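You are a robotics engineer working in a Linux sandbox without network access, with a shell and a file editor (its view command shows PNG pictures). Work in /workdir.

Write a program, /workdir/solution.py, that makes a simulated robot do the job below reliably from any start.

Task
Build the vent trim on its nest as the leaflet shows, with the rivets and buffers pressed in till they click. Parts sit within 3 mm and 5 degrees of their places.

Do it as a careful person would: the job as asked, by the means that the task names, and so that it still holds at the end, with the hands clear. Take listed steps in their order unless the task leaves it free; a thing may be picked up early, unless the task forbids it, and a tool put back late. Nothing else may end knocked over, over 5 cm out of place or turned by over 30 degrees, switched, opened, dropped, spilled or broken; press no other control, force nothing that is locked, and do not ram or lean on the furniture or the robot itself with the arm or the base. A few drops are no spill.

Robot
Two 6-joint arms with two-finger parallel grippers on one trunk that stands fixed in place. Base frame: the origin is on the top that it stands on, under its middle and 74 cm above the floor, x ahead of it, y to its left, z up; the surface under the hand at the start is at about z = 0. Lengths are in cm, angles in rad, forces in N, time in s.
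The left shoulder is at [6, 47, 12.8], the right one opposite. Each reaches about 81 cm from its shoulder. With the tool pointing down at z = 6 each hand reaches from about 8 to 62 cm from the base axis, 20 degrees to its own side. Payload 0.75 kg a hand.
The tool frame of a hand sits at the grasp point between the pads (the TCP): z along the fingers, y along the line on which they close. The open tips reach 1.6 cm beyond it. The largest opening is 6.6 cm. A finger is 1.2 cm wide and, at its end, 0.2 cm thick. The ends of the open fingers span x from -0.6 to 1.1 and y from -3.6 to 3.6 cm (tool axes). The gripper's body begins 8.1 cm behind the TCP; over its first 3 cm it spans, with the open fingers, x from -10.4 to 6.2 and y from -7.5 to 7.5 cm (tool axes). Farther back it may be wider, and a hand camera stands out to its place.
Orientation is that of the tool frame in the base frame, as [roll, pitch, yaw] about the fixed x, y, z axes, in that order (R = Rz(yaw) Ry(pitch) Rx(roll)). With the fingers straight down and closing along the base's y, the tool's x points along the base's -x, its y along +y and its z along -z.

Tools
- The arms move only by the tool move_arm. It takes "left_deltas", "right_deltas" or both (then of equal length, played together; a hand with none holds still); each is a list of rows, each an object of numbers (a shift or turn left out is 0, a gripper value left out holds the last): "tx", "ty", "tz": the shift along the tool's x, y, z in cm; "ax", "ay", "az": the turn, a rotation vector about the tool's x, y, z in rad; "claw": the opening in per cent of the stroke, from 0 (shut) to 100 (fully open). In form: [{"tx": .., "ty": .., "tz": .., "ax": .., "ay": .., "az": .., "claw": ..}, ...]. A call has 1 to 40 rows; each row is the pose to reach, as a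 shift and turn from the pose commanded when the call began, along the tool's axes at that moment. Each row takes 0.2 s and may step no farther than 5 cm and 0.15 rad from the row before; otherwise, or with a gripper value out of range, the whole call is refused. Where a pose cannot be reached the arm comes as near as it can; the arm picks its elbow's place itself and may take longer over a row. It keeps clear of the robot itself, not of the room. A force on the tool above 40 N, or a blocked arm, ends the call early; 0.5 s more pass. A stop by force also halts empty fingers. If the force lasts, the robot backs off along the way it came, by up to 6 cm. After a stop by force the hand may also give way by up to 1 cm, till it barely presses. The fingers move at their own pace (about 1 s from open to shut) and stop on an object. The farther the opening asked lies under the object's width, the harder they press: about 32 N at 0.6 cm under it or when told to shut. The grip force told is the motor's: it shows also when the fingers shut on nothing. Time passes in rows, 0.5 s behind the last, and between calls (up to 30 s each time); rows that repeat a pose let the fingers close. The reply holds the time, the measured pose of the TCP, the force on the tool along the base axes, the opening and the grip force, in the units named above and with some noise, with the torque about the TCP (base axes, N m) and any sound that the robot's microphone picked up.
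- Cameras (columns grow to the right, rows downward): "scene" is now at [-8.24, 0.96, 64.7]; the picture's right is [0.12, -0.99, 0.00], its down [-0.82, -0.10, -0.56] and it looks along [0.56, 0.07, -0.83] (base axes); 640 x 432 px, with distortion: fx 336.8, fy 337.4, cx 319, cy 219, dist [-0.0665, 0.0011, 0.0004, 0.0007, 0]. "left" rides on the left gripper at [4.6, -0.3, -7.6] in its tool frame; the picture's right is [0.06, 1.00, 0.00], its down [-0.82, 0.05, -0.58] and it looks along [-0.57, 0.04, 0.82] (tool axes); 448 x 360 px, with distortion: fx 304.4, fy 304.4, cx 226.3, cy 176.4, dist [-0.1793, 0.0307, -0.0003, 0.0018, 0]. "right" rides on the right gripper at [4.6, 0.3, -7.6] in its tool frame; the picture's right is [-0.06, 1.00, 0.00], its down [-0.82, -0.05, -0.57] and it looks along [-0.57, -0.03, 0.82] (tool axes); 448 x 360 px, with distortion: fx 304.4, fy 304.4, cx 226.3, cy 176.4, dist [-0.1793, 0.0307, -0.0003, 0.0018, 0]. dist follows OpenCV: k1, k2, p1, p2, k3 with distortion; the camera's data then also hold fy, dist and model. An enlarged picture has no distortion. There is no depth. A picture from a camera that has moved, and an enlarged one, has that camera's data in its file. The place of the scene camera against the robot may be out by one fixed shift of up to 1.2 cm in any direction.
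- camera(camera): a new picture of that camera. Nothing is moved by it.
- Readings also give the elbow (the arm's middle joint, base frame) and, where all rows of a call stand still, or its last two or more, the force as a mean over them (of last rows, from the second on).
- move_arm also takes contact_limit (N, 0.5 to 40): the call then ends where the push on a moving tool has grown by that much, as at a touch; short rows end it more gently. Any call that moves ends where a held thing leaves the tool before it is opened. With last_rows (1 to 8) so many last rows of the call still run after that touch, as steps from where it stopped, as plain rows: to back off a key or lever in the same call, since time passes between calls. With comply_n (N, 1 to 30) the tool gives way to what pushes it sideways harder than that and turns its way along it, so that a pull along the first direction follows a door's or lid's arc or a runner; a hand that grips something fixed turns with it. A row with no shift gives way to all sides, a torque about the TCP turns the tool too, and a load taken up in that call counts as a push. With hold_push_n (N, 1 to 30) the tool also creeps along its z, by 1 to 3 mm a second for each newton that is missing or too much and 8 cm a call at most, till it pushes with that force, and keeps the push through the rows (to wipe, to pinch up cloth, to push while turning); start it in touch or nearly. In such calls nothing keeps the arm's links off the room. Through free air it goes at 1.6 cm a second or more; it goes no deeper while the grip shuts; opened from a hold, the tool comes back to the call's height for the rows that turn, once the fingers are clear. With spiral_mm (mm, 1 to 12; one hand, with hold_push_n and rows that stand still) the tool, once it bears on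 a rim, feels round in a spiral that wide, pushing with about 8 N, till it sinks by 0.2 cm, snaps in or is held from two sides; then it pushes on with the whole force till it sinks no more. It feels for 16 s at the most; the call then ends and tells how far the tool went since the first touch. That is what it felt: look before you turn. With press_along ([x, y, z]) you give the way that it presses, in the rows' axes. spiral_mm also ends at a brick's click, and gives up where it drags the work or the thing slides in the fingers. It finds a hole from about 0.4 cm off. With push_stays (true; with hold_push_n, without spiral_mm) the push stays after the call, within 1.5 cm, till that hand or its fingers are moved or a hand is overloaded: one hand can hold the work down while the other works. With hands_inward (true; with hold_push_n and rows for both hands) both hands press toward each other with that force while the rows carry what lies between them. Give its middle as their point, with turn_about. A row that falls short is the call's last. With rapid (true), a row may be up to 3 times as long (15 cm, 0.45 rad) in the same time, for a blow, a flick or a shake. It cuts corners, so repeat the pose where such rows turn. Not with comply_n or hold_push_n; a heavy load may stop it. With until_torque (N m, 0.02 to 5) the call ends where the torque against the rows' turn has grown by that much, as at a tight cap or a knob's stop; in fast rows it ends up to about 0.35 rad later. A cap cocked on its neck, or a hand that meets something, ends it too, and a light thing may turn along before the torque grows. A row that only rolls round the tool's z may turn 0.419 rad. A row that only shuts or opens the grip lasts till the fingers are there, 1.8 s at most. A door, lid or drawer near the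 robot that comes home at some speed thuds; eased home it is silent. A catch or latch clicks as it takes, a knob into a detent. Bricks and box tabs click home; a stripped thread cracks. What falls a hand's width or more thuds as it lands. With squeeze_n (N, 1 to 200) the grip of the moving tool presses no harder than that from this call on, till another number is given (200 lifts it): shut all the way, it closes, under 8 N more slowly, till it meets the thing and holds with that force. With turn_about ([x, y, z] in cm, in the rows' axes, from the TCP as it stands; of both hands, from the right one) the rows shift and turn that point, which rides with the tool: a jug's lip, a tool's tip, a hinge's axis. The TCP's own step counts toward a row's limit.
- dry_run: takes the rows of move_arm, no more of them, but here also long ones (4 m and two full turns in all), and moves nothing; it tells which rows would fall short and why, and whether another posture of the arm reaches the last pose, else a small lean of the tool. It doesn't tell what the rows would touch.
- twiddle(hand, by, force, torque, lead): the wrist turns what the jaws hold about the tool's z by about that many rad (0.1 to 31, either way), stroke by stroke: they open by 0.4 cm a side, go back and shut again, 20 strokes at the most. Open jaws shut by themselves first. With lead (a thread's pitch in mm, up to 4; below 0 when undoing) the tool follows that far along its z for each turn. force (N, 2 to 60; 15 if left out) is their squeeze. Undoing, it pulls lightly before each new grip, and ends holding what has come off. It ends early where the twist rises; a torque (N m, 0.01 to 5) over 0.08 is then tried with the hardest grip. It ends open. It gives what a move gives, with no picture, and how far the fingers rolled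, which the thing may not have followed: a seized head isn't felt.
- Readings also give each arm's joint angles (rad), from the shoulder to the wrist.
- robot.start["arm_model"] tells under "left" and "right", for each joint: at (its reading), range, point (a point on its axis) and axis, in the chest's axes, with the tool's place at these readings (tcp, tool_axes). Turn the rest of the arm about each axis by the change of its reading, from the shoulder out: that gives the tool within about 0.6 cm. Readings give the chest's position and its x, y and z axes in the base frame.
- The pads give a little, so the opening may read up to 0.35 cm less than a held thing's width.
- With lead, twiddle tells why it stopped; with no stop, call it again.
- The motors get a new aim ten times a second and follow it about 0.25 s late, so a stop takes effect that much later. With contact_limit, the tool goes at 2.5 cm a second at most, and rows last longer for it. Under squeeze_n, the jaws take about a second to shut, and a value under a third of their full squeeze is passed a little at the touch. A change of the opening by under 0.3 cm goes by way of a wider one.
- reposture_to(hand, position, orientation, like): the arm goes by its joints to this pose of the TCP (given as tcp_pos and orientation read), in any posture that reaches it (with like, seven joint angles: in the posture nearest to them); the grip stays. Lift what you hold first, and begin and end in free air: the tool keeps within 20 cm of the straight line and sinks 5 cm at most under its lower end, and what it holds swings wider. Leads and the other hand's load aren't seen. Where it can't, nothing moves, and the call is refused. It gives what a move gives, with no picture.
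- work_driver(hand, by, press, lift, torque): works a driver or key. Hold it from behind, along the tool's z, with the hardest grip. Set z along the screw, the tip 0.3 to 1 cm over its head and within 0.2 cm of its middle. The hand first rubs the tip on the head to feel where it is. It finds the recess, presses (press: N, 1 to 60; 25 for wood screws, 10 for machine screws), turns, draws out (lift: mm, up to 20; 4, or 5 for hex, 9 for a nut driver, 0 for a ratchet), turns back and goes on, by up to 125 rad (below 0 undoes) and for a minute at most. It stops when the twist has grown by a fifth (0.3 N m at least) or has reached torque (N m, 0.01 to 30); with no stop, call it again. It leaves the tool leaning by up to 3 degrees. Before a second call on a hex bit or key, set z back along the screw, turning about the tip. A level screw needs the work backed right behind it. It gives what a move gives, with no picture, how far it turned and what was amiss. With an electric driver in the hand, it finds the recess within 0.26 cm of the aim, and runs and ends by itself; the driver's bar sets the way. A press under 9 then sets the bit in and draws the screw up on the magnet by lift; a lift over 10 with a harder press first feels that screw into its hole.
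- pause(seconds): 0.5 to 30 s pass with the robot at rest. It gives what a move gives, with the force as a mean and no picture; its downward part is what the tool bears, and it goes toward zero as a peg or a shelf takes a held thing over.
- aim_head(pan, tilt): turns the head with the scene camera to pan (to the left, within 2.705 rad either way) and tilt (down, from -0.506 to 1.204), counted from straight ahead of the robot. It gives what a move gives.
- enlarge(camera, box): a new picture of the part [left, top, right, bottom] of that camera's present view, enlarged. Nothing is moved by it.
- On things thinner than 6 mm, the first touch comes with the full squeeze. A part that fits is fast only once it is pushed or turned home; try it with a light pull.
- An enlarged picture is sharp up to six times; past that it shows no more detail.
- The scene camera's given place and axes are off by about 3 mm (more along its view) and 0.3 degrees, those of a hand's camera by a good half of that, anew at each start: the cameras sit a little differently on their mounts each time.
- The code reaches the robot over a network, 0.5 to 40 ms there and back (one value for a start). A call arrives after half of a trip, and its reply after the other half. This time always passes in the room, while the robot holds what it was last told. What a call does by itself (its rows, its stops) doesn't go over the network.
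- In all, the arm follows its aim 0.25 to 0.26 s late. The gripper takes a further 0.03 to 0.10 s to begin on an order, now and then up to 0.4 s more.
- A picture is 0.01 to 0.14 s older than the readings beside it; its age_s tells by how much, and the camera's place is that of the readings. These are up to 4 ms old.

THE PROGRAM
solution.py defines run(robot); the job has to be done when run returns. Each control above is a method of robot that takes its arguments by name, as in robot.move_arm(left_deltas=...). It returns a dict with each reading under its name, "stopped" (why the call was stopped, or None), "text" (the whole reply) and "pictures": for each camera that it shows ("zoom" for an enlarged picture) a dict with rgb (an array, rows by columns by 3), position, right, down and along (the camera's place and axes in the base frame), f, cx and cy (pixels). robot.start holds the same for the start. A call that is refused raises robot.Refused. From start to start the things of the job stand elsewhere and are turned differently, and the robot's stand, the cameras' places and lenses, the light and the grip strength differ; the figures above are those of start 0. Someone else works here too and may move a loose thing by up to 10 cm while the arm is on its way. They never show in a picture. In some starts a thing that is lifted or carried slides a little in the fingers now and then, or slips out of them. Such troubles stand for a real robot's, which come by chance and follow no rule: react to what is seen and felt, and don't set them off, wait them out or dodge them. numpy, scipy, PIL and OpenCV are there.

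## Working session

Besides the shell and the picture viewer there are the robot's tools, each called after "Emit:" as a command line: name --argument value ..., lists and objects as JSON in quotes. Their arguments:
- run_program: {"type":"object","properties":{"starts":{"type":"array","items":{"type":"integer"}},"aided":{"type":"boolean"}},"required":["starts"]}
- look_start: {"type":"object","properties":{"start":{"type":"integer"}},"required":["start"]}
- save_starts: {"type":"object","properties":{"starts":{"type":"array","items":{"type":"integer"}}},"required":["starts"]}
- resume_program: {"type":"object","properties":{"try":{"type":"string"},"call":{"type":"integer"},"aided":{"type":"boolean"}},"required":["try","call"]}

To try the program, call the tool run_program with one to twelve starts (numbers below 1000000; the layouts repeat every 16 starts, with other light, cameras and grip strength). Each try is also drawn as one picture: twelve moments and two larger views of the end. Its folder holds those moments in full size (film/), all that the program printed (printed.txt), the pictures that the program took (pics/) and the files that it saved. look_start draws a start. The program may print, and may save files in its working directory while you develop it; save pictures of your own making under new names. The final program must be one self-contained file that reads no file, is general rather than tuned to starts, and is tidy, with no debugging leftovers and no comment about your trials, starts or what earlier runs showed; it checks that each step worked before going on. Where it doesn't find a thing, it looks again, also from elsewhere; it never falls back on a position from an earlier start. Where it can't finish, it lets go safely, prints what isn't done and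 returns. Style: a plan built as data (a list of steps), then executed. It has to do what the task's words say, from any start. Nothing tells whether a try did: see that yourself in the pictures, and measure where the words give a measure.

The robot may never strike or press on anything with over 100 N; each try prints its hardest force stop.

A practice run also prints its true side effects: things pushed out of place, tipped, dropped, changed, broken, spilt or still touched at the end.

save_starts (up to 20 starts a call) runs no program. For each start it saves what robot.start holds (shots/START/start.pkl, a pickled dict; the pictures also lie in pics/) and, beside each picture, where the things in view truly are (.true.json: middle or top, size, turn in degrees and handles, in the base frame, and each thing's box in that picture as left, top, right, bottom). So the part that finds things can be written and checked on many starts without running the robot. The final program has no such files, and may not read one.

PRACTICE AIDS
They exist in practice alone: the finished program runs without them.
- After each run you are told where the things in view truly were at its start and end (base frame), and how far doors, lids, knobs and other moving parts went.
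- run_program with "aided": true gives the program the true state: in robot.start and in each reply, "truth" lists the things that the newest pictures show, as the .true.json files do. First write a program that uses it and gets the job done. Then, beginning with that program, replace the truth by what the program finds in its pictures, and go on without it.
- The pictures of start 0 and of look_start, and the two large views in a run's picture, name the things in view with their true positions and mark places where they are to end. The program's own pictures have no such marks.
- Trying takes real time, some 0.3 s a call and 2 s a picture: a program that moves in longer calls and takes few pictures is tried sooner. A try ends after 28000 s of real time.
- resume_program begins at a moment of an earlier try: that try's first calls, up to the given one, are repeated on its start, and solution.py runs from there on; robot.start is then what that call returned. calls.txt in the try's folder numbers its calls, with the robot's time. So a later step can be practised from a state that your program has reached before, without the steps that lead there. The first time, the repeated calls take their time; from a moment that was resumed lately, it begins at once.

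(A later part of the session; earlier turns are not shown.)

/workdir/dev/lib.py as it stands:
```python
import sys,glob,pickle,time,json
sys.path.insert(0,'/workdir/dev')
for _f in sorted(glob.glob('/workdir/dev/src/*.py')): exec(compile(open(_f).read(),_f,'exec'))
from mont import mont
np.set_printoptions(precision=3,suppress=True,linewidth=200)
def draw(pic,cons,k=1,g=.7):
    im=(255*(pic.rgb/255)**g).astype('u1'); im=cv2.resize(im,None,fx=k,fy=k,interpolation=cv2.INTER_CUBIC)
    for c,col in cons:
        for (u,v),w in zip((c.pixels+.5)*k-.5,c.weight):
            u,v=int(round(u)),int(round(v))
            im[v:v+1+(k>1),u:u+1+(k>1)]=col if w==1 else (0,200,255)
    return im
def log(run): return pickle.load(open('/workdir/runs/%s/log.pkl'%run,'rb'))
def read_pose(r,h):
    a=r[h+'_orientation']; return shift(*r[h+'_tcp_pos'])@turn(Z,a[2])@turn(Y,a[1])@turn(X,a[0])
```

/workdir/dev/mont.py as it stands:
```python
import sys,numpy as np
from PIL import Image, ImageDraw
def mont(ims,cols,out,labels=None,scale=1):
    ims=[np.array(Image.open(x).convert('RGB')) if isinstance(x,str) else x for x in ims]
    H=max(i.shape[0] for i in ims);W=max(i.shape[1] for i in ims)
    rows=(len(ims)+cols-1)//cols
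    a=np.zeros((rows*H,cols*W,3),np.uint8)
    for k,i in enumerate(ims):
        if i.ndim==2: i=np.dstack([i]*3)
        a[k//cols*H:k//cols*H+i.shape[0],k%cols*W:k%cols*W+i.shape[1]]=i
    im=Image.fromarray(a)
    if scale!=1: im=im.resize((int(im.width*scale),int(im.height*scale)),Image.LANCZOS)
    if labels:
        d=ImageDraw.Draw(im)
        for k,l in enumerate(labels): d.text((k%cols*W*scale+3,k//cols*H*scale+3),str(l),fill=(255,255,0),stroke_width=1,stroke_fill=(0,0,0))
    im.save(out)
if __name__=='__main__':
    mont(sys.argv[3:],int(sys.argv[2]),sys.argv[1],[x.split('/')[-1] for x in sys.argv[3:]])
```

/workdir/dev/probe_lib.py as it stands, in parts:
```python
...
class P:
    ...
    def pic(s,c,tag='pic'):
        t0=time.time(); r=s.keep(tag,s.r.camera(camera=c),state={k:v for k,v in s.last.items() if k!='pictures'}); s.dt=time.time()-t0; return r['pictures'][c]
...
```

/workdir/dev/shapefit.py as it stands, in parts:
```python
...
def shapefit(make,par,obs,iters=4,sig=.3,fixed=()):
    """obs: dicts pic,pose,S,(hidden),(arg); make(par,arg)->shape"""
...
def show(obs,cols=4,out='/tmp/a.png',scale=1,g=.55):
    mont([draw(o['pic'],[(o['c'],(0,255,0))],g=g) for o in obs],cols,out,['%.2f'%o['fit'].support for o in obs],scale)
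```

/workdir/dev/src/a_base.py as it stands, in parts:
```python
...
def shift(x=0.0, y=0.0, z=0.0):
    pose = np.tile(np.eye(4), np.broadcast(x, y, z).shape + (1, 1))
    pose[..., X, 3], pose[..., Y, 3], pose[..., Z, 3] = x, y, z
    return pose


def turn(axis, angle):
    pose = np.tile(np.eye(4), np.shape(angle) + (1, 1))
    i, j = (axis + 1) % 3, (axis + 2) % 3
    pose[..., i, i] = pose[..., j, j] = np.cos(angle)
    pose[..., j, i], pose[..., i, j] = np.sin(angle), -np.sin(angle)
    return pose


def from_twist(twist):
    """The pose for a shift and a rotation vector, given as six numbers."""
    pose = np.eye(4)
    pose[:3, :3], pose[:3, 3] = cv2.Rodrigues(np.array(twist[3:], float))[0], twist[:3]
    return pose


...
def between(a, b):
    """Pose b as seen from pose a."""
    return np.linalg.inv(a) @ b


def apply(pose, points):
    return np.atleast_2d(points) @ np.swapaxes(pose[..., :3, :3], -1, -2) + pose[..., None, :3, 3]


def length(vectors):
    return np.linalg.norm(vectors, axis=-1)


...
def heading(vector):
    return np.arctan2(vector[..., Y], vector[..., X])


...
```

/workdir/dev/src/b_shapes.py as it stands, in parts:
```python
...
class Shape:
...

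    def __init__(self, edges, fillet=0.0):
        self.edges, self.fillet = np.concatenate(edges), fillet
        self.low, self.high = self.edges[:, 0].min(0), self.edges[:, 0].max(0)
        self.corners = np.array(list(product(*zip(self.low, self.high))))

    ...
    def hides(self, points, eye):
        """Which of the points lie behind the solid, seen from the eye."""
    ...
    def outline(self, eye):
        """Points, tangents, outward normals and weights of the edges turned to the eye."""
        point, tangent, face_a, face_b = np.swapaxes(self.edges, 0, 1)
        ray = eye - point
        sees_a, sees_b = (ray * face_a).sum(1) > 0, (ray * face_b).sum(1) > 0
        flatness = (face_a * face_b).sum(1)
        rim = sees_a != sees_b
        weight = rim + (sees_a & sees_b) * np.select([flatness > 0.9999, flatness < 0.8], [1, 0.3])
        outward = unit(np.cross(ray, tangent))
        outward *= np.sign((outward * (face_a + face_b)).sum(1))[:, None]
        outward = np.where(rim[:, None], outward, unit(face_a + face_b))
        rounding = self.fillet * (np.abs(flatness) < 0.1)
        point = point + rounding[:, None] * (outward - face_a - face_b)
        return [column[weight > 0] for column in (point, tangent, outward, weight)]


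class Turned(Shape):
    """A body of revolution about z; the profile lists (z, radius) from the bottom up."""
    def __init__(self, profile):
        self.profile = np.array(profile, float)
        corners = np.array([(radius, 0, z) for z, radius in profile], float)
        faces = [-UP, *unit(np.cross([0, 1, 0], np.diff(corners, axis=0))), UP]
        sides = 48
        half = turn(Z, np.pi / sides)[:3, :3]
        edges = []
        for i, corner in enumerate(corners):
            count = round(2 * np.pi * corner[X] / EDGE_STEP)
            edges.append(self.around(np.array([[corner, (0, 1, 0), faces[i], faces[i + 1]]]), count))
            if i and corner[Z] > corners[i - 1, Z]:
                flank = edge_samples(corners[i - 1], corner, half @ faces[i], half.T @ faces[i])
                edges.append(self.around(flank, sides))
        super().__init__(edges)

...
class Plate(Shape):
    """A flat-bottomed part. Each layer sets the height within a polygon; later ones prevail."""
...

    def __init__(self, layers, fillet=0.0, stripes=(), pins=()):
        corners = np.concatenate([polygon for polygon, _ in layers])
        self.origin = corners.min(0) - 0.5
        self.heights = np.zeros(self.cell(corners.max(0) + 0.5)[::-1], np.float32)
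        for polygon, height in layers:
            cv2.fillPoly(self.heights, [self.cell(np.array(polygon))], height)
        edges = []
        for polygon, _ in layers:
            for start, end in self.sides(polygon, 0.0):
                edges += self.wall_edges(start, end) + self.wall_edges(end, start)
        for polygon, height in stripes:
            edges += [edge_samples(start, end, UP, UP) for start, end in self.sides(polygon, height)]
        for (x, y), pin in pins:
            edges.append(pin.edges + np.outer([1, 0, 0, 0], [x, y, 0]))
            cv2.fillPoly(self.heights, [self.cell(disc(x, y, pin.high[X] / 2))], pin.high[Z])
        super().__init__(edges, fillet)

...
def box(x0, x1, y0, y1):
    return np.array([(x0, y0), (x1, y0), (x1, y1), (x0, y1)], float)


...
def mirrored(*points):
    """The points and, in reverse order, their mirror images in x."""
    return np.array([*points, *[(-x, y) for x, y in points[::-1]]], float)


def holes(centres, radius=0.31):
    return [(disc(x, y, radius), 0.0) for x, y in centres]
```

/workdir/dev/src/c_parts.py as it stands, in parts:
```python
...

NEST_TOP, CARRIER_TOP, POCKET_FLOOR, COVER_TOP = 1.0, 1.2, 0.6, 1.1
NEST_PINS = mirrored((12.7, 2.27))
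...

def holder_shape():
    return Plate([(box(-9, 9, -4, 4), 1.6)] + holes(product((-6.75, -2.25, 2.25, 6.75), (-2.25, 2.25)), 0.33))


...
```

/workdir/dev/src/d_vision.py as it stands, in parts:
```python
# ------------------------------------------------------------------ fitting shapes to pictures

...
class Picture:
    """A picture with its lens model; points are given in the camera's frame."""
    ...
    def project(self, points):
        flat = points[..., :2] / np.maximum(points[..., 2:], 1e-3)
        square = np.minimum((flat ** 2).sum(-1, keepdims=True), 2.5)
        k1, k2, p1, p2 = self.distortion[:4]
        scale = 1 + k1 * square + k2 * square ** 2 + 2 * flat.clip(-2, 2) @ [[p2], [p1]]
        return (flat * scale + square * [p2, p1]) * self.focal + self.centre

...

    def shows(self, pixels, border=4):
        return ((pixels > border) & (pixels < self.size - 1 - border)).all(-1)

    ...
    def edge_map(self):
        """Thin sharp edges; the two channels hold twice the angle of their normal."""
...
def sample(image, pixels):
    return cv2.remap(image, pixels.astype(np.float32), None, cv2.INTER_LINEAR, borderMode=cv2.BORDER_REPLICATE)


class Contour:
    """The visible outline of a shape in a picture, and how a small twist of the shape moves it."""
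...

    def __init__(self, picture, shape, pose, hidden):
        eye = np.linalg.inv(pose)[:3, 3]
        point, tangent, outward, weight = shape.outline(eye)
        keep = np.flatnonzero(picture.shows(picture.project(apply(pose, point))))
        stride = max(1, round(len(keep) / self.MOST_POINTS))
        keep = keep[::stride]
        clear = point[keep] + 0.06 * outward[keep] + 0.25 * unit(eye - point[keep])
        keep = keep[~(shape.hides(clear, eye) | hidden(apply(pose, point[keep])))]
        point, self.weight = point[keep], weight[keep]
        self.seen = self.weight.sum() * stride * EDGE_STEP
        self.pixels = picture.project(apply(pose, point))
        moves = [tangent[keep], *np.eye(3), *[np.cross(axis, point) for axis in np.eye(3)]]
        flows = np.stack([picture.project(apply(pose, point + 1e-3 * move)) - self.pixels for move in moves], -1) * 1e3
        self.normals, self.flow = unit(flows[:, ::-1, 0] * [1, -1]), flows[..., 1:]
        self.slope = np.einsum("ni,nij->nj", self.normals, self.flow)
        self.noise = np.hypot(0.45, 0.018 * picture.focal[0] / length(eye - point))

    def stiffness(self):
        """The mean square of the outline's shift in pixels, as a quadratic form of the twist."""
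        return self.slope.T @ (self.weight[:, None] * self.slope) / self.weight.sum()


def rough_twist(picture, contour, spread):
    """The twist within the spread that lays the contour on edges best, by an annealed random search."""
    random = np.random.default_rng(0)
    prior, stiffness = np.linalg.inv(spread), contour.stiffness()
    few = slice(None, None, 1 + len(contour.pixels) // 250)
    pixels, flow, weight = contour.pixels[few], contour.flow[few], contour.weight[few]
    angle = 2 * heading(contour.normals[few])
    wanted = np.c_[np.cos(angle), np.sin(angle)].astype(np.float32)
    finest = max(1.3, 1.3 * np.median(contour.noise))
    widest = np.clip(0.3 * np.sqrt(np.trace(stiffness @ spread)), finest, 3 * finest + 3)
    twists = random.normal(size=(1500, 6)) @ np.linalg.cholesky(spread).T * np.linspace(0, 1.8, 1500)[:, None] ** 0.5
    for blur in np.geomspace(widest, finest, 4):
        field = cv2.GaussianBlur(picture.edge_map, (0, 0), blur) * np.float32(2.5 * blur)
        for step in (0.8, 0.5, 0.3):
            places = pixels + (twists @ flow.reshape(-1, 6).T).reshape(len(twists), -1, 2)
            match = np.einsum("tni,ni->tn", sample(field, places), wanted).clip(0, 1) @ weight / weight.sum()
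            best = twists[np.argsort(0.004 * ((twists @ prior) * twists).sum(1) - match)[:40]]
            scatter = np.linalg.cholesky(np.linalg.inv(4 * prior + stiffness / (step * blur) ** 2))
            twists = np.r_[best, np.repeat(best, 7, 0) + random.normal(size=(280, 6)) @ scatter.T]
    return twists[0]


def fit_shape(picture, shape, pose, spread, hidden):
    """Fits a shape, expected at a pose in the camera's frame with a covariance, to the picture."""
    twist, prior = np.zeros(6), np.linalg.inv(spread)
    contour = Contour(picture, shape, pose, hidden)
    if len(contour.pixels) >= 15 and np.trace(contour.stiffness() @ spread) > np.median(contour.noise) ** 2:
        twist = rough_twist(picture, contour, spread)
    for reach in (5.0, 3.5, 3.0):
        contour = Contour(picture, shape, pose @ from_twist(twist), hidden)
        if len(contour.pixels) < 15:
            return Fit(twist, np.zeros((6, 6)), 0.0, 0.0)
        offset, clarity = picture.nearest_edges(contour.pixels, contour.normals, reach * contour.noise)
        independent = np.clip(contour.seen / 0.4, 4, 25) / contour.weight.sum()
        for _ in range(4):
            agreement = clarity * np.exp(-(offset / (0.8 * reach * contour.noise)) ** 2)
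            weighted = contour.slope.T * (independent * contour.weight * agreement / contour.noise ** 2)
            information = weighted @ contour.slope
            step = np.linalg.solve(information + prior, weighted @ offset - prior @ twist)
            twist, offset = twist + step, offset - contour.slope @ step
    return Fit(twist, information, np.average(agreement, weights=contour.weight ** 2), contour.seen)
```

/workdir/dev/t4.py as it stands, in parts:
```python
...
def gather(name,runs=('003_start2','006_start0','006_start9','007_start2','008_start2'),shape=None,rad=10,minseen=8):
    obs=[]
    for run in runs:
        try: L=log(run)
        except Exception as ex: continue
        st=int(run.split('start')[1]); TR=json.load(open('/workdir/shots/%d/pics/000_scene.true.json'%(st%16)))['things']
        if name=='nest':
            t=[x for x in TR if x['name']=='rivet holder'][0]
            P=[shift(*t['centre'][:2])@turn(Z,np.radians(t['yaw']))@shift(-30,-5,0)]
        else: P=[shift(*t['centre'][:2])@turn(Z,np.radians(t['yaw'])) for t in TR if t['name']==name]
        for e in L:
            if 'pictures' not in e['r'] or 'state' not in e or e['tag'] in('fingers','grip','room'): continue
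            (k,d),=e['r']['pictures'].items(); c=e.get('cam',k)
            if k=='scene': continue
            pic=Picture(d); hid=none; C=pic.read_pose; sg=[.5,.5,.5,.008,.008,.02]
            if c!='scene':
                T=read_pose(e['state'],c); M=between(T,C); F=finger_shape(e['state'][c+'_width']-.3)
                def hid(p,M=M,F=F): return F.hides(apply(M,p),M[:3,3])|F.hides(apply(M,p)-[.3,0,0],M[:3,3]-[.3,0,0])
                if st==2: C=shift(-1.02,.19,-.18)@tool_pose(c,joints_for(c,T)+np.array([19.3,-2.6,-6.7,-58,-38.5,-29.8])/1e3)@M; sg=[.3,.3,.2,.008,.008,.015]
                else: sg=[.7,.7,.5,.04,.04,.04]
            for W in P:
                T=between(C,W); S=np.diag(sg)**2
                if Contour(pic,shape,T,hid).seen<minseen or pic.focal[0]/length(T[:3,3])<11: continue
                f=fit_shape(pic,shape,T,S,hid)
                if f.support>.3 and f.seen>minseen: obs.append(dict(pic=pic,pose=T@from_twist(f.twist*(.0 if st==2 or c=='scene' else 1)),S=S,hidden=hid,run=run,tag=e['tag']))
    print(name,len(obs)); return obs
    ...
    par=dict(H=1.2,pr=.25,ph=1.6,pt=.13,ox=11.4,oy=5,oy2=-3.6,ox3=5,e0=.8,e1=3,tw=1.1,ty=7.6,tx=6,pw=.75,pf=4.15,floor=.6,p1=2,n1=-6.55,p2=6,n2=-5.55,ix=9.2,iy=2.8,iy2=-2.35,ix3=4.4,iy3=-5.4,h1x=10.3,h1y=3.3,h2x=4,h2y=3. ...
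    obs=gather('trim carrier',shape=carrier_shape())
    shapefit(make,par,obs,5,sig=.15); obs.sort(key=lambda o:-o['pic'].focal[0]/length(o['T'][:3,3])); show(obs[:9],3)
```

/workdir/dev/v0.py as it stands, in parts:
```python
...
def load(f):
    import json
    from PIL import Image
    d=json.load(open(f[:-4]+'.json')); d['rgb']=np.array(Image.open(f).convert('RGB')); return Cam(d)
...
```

View /tmp/c.png

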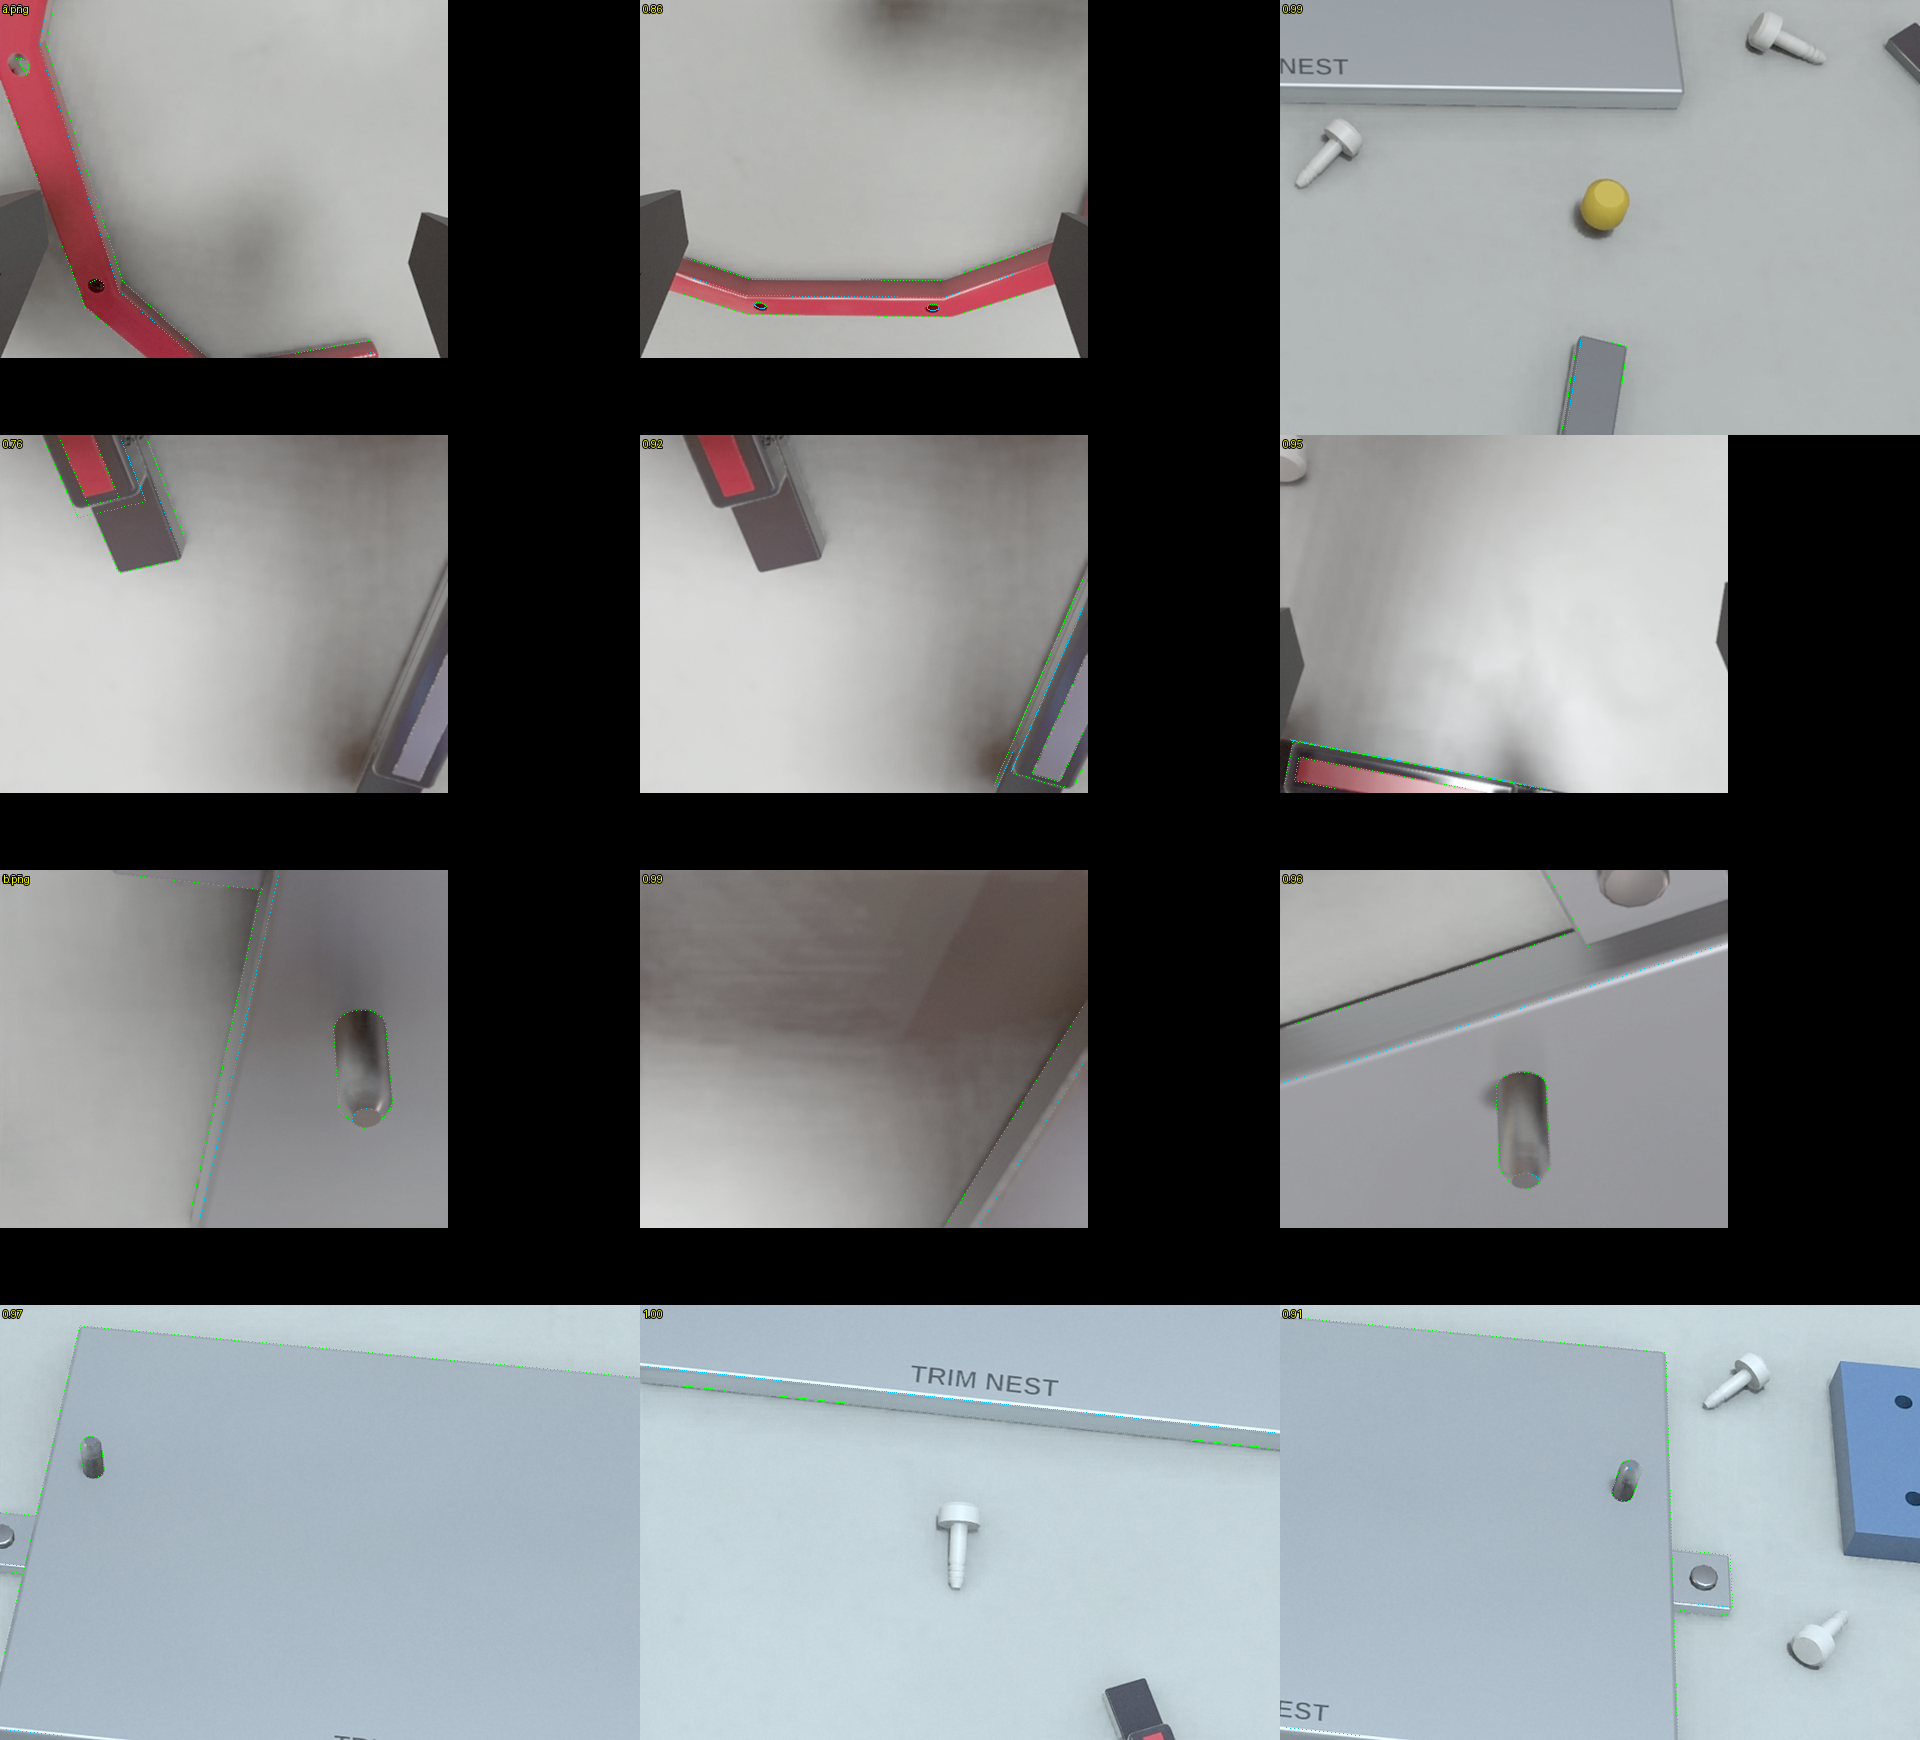

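```bash
cd /workdir/dev; python3 - <<'E'
s=open('src/b_shapes.py').read()
s=s.replace('''    def __init__(self, edges, fillet=0.0):
        self.edges, self.fillet = np.concatenate(edges), fillet
''','''    def __init__(self, edges):
        self.edges = np.concatenate(edges)
''').replace('''        rounding = self.fillet * (np.abs(flatness) < 0.1)
        point = point + rounding[:, None] * (outward - face_a - face_b)
''','').replace('layers, fillet=0.0, stripes','layers, stripes').replace('super().__init__(edges, fillet)','super().__init__(edges)')
open('src/b_shapes.py','w').write(s)
E
cat > t6.py <<'E'
from t4 import *
best=[]
for n,a,e in (('long vane',5.3,1.65),('short vane',4.8,1.85)):
    def make(p,_):
        return Plate([(box(-p['w'],p['w'], -a+.02, a-.02), p['b']), (box(-p['w'], p['w'], -p['e0'], p['e1']), p['H'])],stripes=[(box(-p['s'], p['s'], -p['s0'], p['s1']), p['sh'])])
    par=dict(w=.68,b=.55,e0=a-e,e1=a-e,H=1.35,s=.31,s0=a-e-.27,s1=a-e-.27,sh=1.45)
    obs=gather(n,shape=make(par,0),minseen=25); shapefit(make,par,obs,5,.15)
    obs.sort(key=lambda o:-o['pic'].focal[0]/length(o['T'][:3,3])); best+=obs[:4]
show(best,4,scale=.8)
E
export OMP_NUM_THREADS=1 OPENBLAS_NUM_THREADS=1; python3 t6.py
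```

```text
long vane 18
support 0.832 min 0.61 rms 0.70
support 0.861 min 0.61 rms 0.62
support 0.861 min 0.62 rms 0.39
support 0.863 min 0.62 rms 0.38
support 0.862 min 0.62 rms 0.38
w=0.688(3), b=0.569(12), e0=3.683(13), e1=3.665(17), H=1.285(9), s=0.303(3), s0=3.408(17), s1=3.405(16), sh=1.455(8)
short vane 25
support 0.851 min 0.68 rms 0.66
support 0.893 min 0.70 rms 0.57
support 0.894 min 0.70 rms 0.37
support 0.896 min 0.71 rms 0.35
support 0.894 min 0.70 rms 0.35
w=0.686(2), b=0.552(10), e0=2.974(13), e1=3.004(11), H=1.267(9), s=0.310(3), s0=2.724(14), s1=2.700(12), sh=1.449(8)
```

View /tmp/a.png

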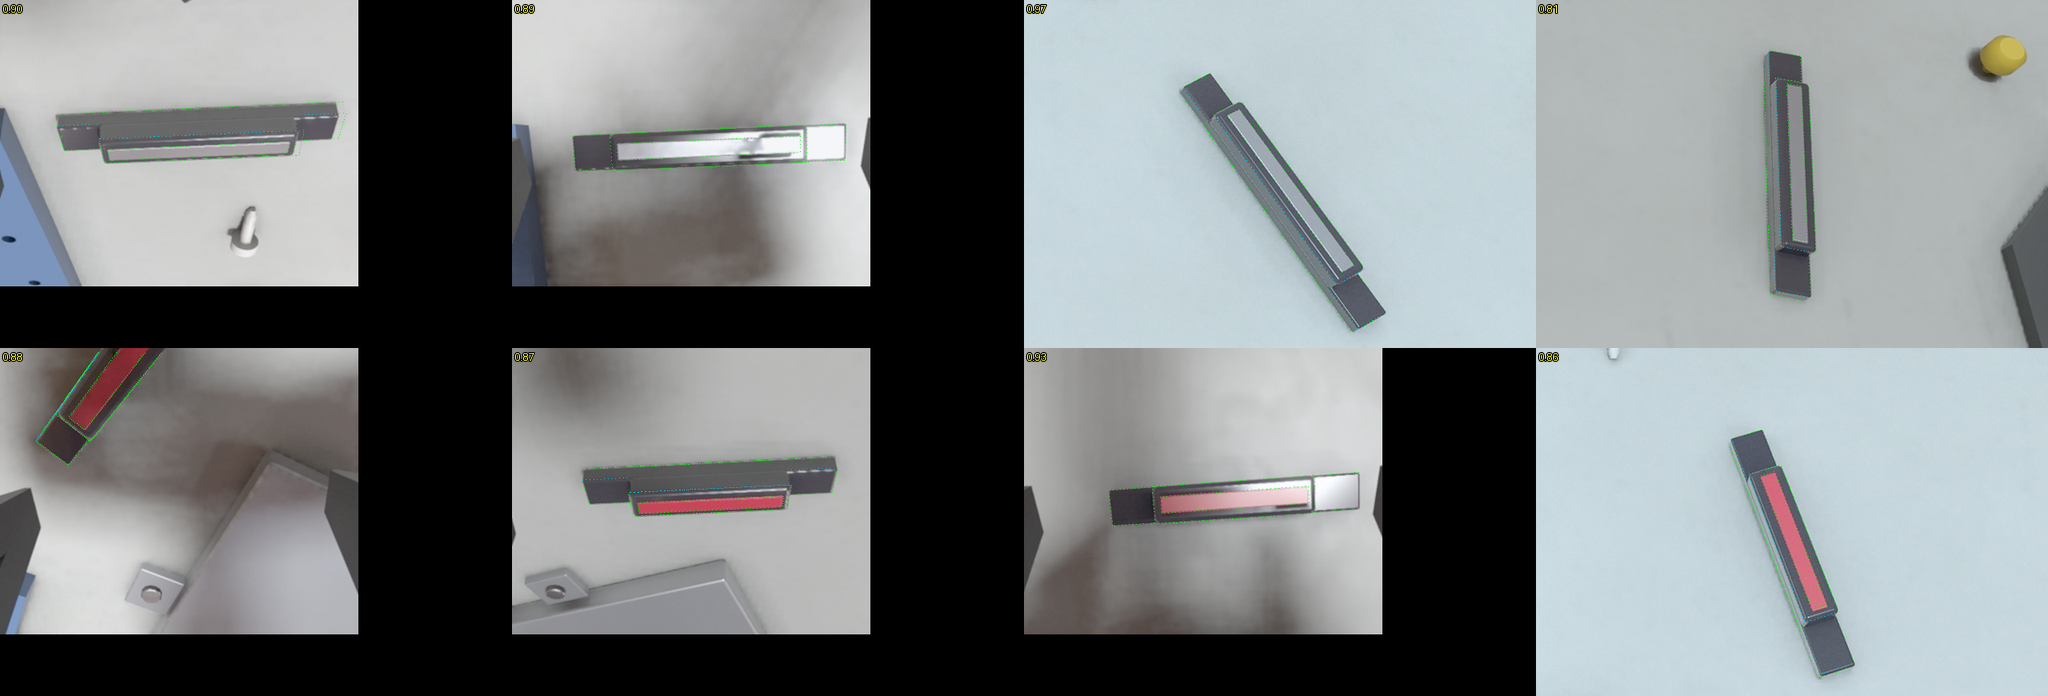

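```bash
cd /workdir/dev; python3 - <<'E'
s=open('src/c_parts.py').read()
a=s.index('NEST_TOP,'); b=s.index('def holder_shape')
s=s[:a]+'''NEST_TOP, CARRIER_TOP, POCKET_FLOOR, COVER_TOP = 1.15, 1.17, 0.47, 1.07
NEST_PINS = mirrored((12.7, 2.27))
EAR_HOLES = mirrored((12.7, 1.8))
TAB_HOLES = mirrored((6.0, 6.4))
RIM_HOLES = mirrored((10.3, 4.5), (4.0, -5.1))
BAR_HOLES = mirrored((4.0, 0.0))


def nest_shape():
    pin = Turned([(NEST_TOP, 0.4), (2.64, 0.4), (2.95, 0.22)])
    return Plate([(box(-16.76, 16.76, -1.99, 0.33), 0.54), (box(-14.47, 14.47, -9.24, 9.24), NEST_TOP)],
                 pins=[(centre, pin) for centre in NEST_PINS])


def carrier_shape():
    pin = Turned([(CARRIER_TOP, 0.27), (1.55, 0.27), (1.8, 0.15)])
    layers = [(mirrored((11.48, 4.99), (11.48, -3.7), (5.0, -7.59)), CARRIER_TOP),
              (box(-13.98, 13.98, 0.61, 2.99), CARRIER_TOP)]
    layers += [(box(x - 1.19, x + 1.19, 4.5, 7.59), CARRIER_TOP) for x in (-6, 6)]
    layers += [(box(x - 0.76, x + 0.76, near, 4.06), POCKET_FLOOR)
               for x, near in mirrored((2, -6.66), (6, -5.66))]
    layers += [(mirrored((9.21, 2.71), (9.21, -2.4), (4.37, -5.31)), 0.0)]
    layers += holes(mirrored((10.3, 3.2), (4.0, 3.8), (4.0, -6.4))) + holes(TAB_HOLES) + holes(EAR_HOLES, 0.43)
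    return Plate(layers, pins=[(centre, pin) for centre in mirrored((8.0, 3.8), (10.3, -1.2))])


def rim_shape():
    band = np.r_[mirrored((11.06, 5.86), (11.06, -2.12), (4.87, -5.86)),
                 mirrored((-9.54, 5.86), (-9.54, -1.27), (-4.46, -4.34))]
    return Plate([(band, COVER_TOP)] + holes(RIM_HOLES, 0.3))


def bar_shape():
    return Plate([(box(-9.16, 9.16, -0.76, 0.76), COVER_TOP)] + holes(BAR_HOLES, 0.3))


def vane_shape(half, rib):
    return Plate([(box(-0.687, 0.687, -half, half), 0.56), (box(-0.687, 0.687, -rib, rib), 1.28)],
                 stripes=[(box(-0.305, 0.305, 0.28 - rib, rib - 0.28), 1.45)])


'''+s[b:]
open('src/c_parts.py','w').write(s)
s=open('src/d_vision.py').read()
s=s.replace('''        return self.slope.T @ (self.weight[:, None] * self.slope) / self.weight.sum()
''','''        return self.slope.T @ (self.weight[:, None] * self.slope) / self.weight.sum()

    def importance(self):
        """Weights that favour edges of a rare direction, such as the ends of a long part."""
        common = self.normals.T @ (self.weight[:, None] * self.normals) / self.weight.sum()
        rarity = (self.normals @ np.linalg.inv(common + 0.05 * np.eye(2)) * self.normals).sum(1)
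        return self.weight * rarity / (self.weight @ rarity)
''').replace('contour.flow[few], contour.weight[few]','contour.flow[few], contour.importance()[few]').replace('weights=contour.weight ** 2','weights=contour.weight * contour.importance()')
s=s.replace('''    def shows(self''','''    def on_level(self, camera, pixels, level):
        """Where the rays through pixels meet a level plane, for a camera at that pose."""
        rays = self.rays(pixels) @ camera[:3, :3].T
        return camera[:3, 3] + rays * (level - camera[Z, 3]) / np.minimum(rays[:, 2:], -0.01)

    def shows(self''')
s=s.replace('''        keep = keep[~(shape.hides(clear, eye) | hidden(apply(pose, point[keep])))]
''','''        keep = keep[~shape.hides(clear, eye)]
        if hidden:
            keep = keep[~hidden(apply(pose, point[keep]))]
''').replace('def __init__(self, picture, shape, pose, hidden):','def __init__(self, picture, shape, pose, hidden=None):')
s+='''

def sweep(picture, camera, shape, rest, centre, reach, count):
    """The best poses for a shape that rests, turned any way, within reach of a centre.

    The picture's edges and the shape's outline are both cast on a level plane and correlated.
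    """
    points = apply(rest, shape.edges[:, 0])
    radius, level = length(points[:, :2]).max(), centre[Z] + 0.8 * points[:, Z].max()
    cell = max(0.08, radius / 45)
    inner = int((radius + 2) / cell)
    outer = inner + np.ceil(np.broadcast_to(reach, 2) / cell).astype(int)

    def cast(pixels, normals, weights, half):
        places = picture.on_level(camera, pixels, level) - centre
        steps = picture.on_level(camera, pixels + normals[:, ::-1] * [1, -1], level) - centre - places
        cells = np.rint(places[:, :2] / cell).astype(int)
        keep = (np.abs(cells) <= half).all(1)
        angle, amount = 2 * heading(steps), weights * length(steps) / cell
        grid = np.zeros((*(2 * np.broadcast_to(half, 2) + 1), 2), np.float32)
        np.add.at(grid, tuple((cells[keep] + half).T), (np.c_[np.cos(angle), np.sin(angle)] * amount[:, None])[keep])
        return grid

    rows, columns = np.nonzero(picture.edge_map.any(-1))
    if not len(rows):
        return []
    edges = picture.edge_map[rows, columns]
    normals = np.c_[np.cos(heading(edges) / 2), np.sin(heading(edges) / 2)]
    field = 3 * cv2.GaussianBlur(cast(np.c_[columns, rows], normals, length(edges), outer), (0, 0), 1.1)
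    field /= np.maximum(length(field), 1)[..., None]
    found = []
    for yaw in np.arange(0, 2 * np.pi, 2.2 * cell / radius):
        pose = shift(*centre) @ turn(Z, yaw) @ rest
        contour = Contour(picture, shape, between(camera, pose))
        if len(contour.pixels) >= 15:
            template = cast(contour.pixels, contour.normals, contour.importance(), inner)
            scores = cv2.matchTemplate(field, template / length(template).sum(), cv2.TM_CCORR)
            best = np.unravel_index(scores.argmax(), scores.shape)
            found.append((scores[best], shift(*(best - outer + inner) * cell) @ pose))
    poses = []
    for score, pose in sorted(found, key=lambda item: -item[0]):
        corners = apply(pose, shape.corners)
        if all(length(corners - apply(other, shape.corners)).max() > 10 * cell for _, other in poses):
            poses.append((score, pose))
    return poses[:count]
'''
open('src/d_vision.py','w').write(s)
E
cat > t7.py <<'E'
from lib import *
N=nest_shape(); C=carrier_shape(); R=rim_shape(); H=holder_shape(); ims=[]; out=[]
for i in range(16):
    st=pickle.load(open('../shots/%d/start.pkl'%i,'rb')); pic=Picture(st['pictures']['scene']); TR={t['name']:shift(*t['centre'][:2])@turn(Z,np.radians(t['yaw'])) for t in json.load(open('../shots/%d/pics/000_scene.true.json'%i))['things']}
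    TR['nest']=TR['rivet holder']@shift(-30,-5); t0=time.time(); s=''
    for n,sh in (('nest',N),('rivet holder',H),('trim carrier',C),('red rim',R)):
        if n not in TR: continue
        r=sweep(pic,pic.read_pose,sh,np.eye(4),np.array([33,0,0.]),(36,64),8)
        ok=[length(p[:2,3]-TR[n][:2,3])<2.5 for _,p in r]; s+=' %s %s %.2f/%.2f'%(n[-4:],ok.index(True) if any(ok) else None,max([a for (a,_),o in zip(r,ok) if o]+[0]),max([a for (a,_),o in zip(r,ok) if not o]+[0]))
    T=between(pic.read_pose,TR['nest']); f=fit_shape(pic,N,T,np.diag([.8,.8,.5,.004,.004,.02])**2,None); T=T@from_twist(f.twist); out.append((st['pictures']['scene'],T))
    print(i,s,'%.1f'%(time.time()-t0),TR['nest'][:2,3],np.degrees(heading(TR['nest'][:3,1])).round(),f.twist[[0,1,2,5]],'%.2f'%f.support)
    x,y=np.meshgrid(np.arange(-90,90,.4),np.arange(50,-50,-.4)); im=sample(pic.rgb,pic.project(apply(T,np.stack([x,y,0*x],-1)))).astype('u1')
    for X_ in (-70,0,70): im[:,int((X_+90)/.4)]=(0,255,0)
    for Y_ in (-40,20,40): im[int((50-Y_)/.4)]=(0,255,0)
    ims.append(im)
mont(ims,4,'/tmp/a.png',list(range(16))); pickle.dump(out,open('/tmp/nests.pkl','wb'))
E
export OMP_NUM_THREADS=1 OPENBLAS_NUM_THREADS=1; python3 t7.py
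```

```text
0  nest 0 0.69/0.34 lder 0 0.54/0.45 rier 0 0.48/0.26  rim 0 0.68/0.42 28.3 [37.  1.] 0.0 [-0.149 -1.214  0.412  0.002] 0.86
1  nest None 0.00/0.64 lder 0 0.63/0.46 rier 0 0.38/0.18  rim 0 0.50/0.35 28.5 [49.763  4.916] -16.0 [1.569 0.326 0.236 0.017] 0.27
2  nest 0 0.68/0.38 lder 0 0.72/0.42 rier 0 0.52/0.25  rim 0 0.73/0.51 28.3 [32.  6.] 0.0 [-0.116 -0.732  0.118 -0.003] 0.80
3  nest None 0.00/0.65 lder 0 0.68/0.43 rier 0 0.48/0.28  rim 0 0.74/0.38 28.0 [43.577  2.156] -13.0 [ 1.649  1.305  0.253 -0.005] 0.17
4  nest 0 0.68/0.36 lder 0 0.56/0.46 rier 0 0.52/0.21  rim 4 0.35/0.39 28.6 [37.  1.] 0.0 [ 0.149 -0.659  0.242 -0.001] 0.81
5  nest 0 0.65/0.43 lder 0 0.64/0.38 rier 0 0.50/0.28  rim 0 0.75/0.39 27.8 [37.  1.] 0.0 [0.138 0.419 0.155 0.002] 0.86
6  nest 0 0.60/0.36 lder 0 0.55/0.42 rier 0 0.47/0.23  rim 0 0.73/0.46 28.4 [37.  1.] 0.0 [-0.273  0.447 -0.12   0.004] 0.81
7  nest 0 0.60/0.38 lder 0 0.69/0.40 rier 0 0.51/0.28  rim 0 0.69/0.50 29.1 [37. 11.] 0.0 [-0.101 -0.936 -0.129 -0.002] 0.80
8  nest None 0.00/0.58 lder 0 0.64/0.38 rier 0 0.55/0.24  rim 0 0.80/0.44 35.6 [39.65  -9.444] -2.0 [-1.008 -3.248 -0.355  0.03 ] 0.74
9  nest 0 0.63/0.36 lder 0 0.63/0.42 rier 0 0.46/0.20  rim None 0.00/0.43 31.0 [37. -4.] 0.0 [ 0.038 -0.026  0.373 -0.   ] 0.82
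10  nest 0 0.66/0.41 lder 0 0.74/0.46 rier 0 0.50/0.21  rim 6 0.34/0.45 34.6 [37.  1.] 0.0 [-0.07  -0.494 -0.337  0.001] 0.84
11  nest 0 0.68/0.36 lder 0 0.69/0.44 rier 0 0.50/0.25  rim 0 0.69/0.39 32.7 [37.  1.] 0.0 [ 0.247 -1.115  0.236 -0.001] 0.86
12  nest 0 0.55/0.36 lder 0 0.71/0.41 rier 0 0.49/0.21  rim 0 0.55/0.48 31.3 [37.  1.] 0.0 [-0.502  0.291  0.026 -0.003] 0.74
13  nest 0 0.74/0.47 lder 0 0.72/0.47 rier 0 0.59/0.27  rim 0 0.76/0.55 31.2 [37. -9.] 0.0 [0.01  0.408 0.107 0.003] 0.86
14  nest 0 0.70/0.47 lder 0 0.68/0.46 rier 0 0.52/0.27  rim 0 0.69/0.41 29.5 [32. -4.] 0.0 [-0.764  0.095  0.618  0.004] 0.87
15  nest 0 0.72/0.44 lder 0 0.72/0.45 rier 0 0.49/0.25  rim 0 0.81/0.46 31.5 [37. -9.] 0.0 [-0.63  -0.54   0.17  -0.004] 0.87
```

View /tmp/a.png

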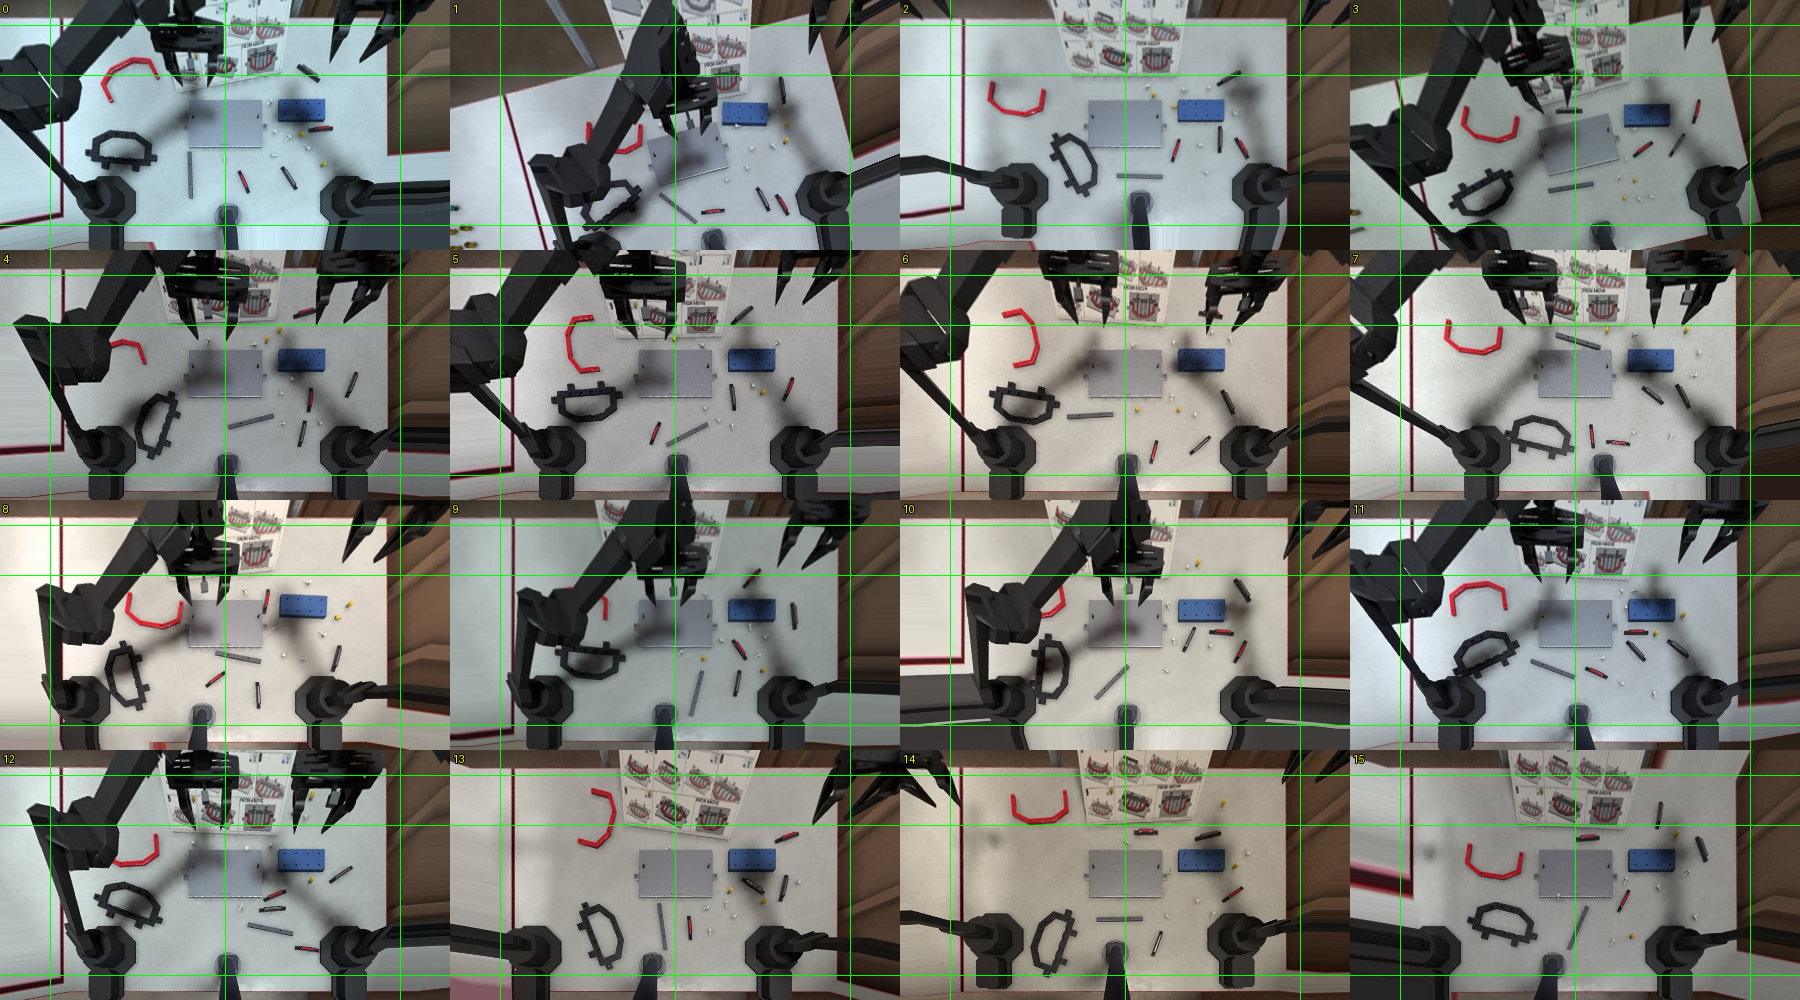

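```bash
cd /workdir/dev; sed -i 's|cell = max(0.08, radius / 45)|cell = max(0.08, radius / 40, np.max(reach) / 150)|' src/d_vision.py; cat > t8.py <<'E'
from lib import *
from scipy.optimize import least_squares
from PIL import Image
d=json.load(open('../runs/003_start2/pics/001_zoom.json')); d['rgb']=np.array(Image.open('../runs/003_start2/pics/001_zoom.png').convert('RGB')); pic=Picture(d)
C=shift(.47,-.07,.2)@pic.read_pose
uv=np.array([(84,387),(526,413),(576,50),(55,30)])
def fr(p): return shift(p[0],p[1],.2)@turn(Z,p[2])@turn(X,-p[3])
def res(p): return (pic.project(apply(between(C,fr(p)),np.array([(-p[4],0,0),(p[4],0,0),(p[4],0,p[5]),(-p[4],0,p[5])])))-uv).ravel()
r=least_squares(res,[52,7,-1.57,.3,18,25]); print(r.x,r.fun)
x,z=np.meshgrid(np.arange(-20,20,.05),np.arange(28,-2,-.05)); im=sample(pic.rgb,pic.project(apply(between(C,fr(r.x)),np.stack([x,0*x,z],-1)))).astype('u1')
ims=[im]+[list(e['r']['pictures'].values())[0]['rgb'] for e in log('007_start2') if e['tag']=='leaflet' and 'pictures' in e['r']][:1]
mont(ims,2,'/tmp/a.png')
E
python3 t8.py
```

```text
[51.408  6.351 -1.571  0.521 21.005 30.034] [-0.589  0.788 -0.88  -0.861  0.777  0.151  0.467 -0.078]
```

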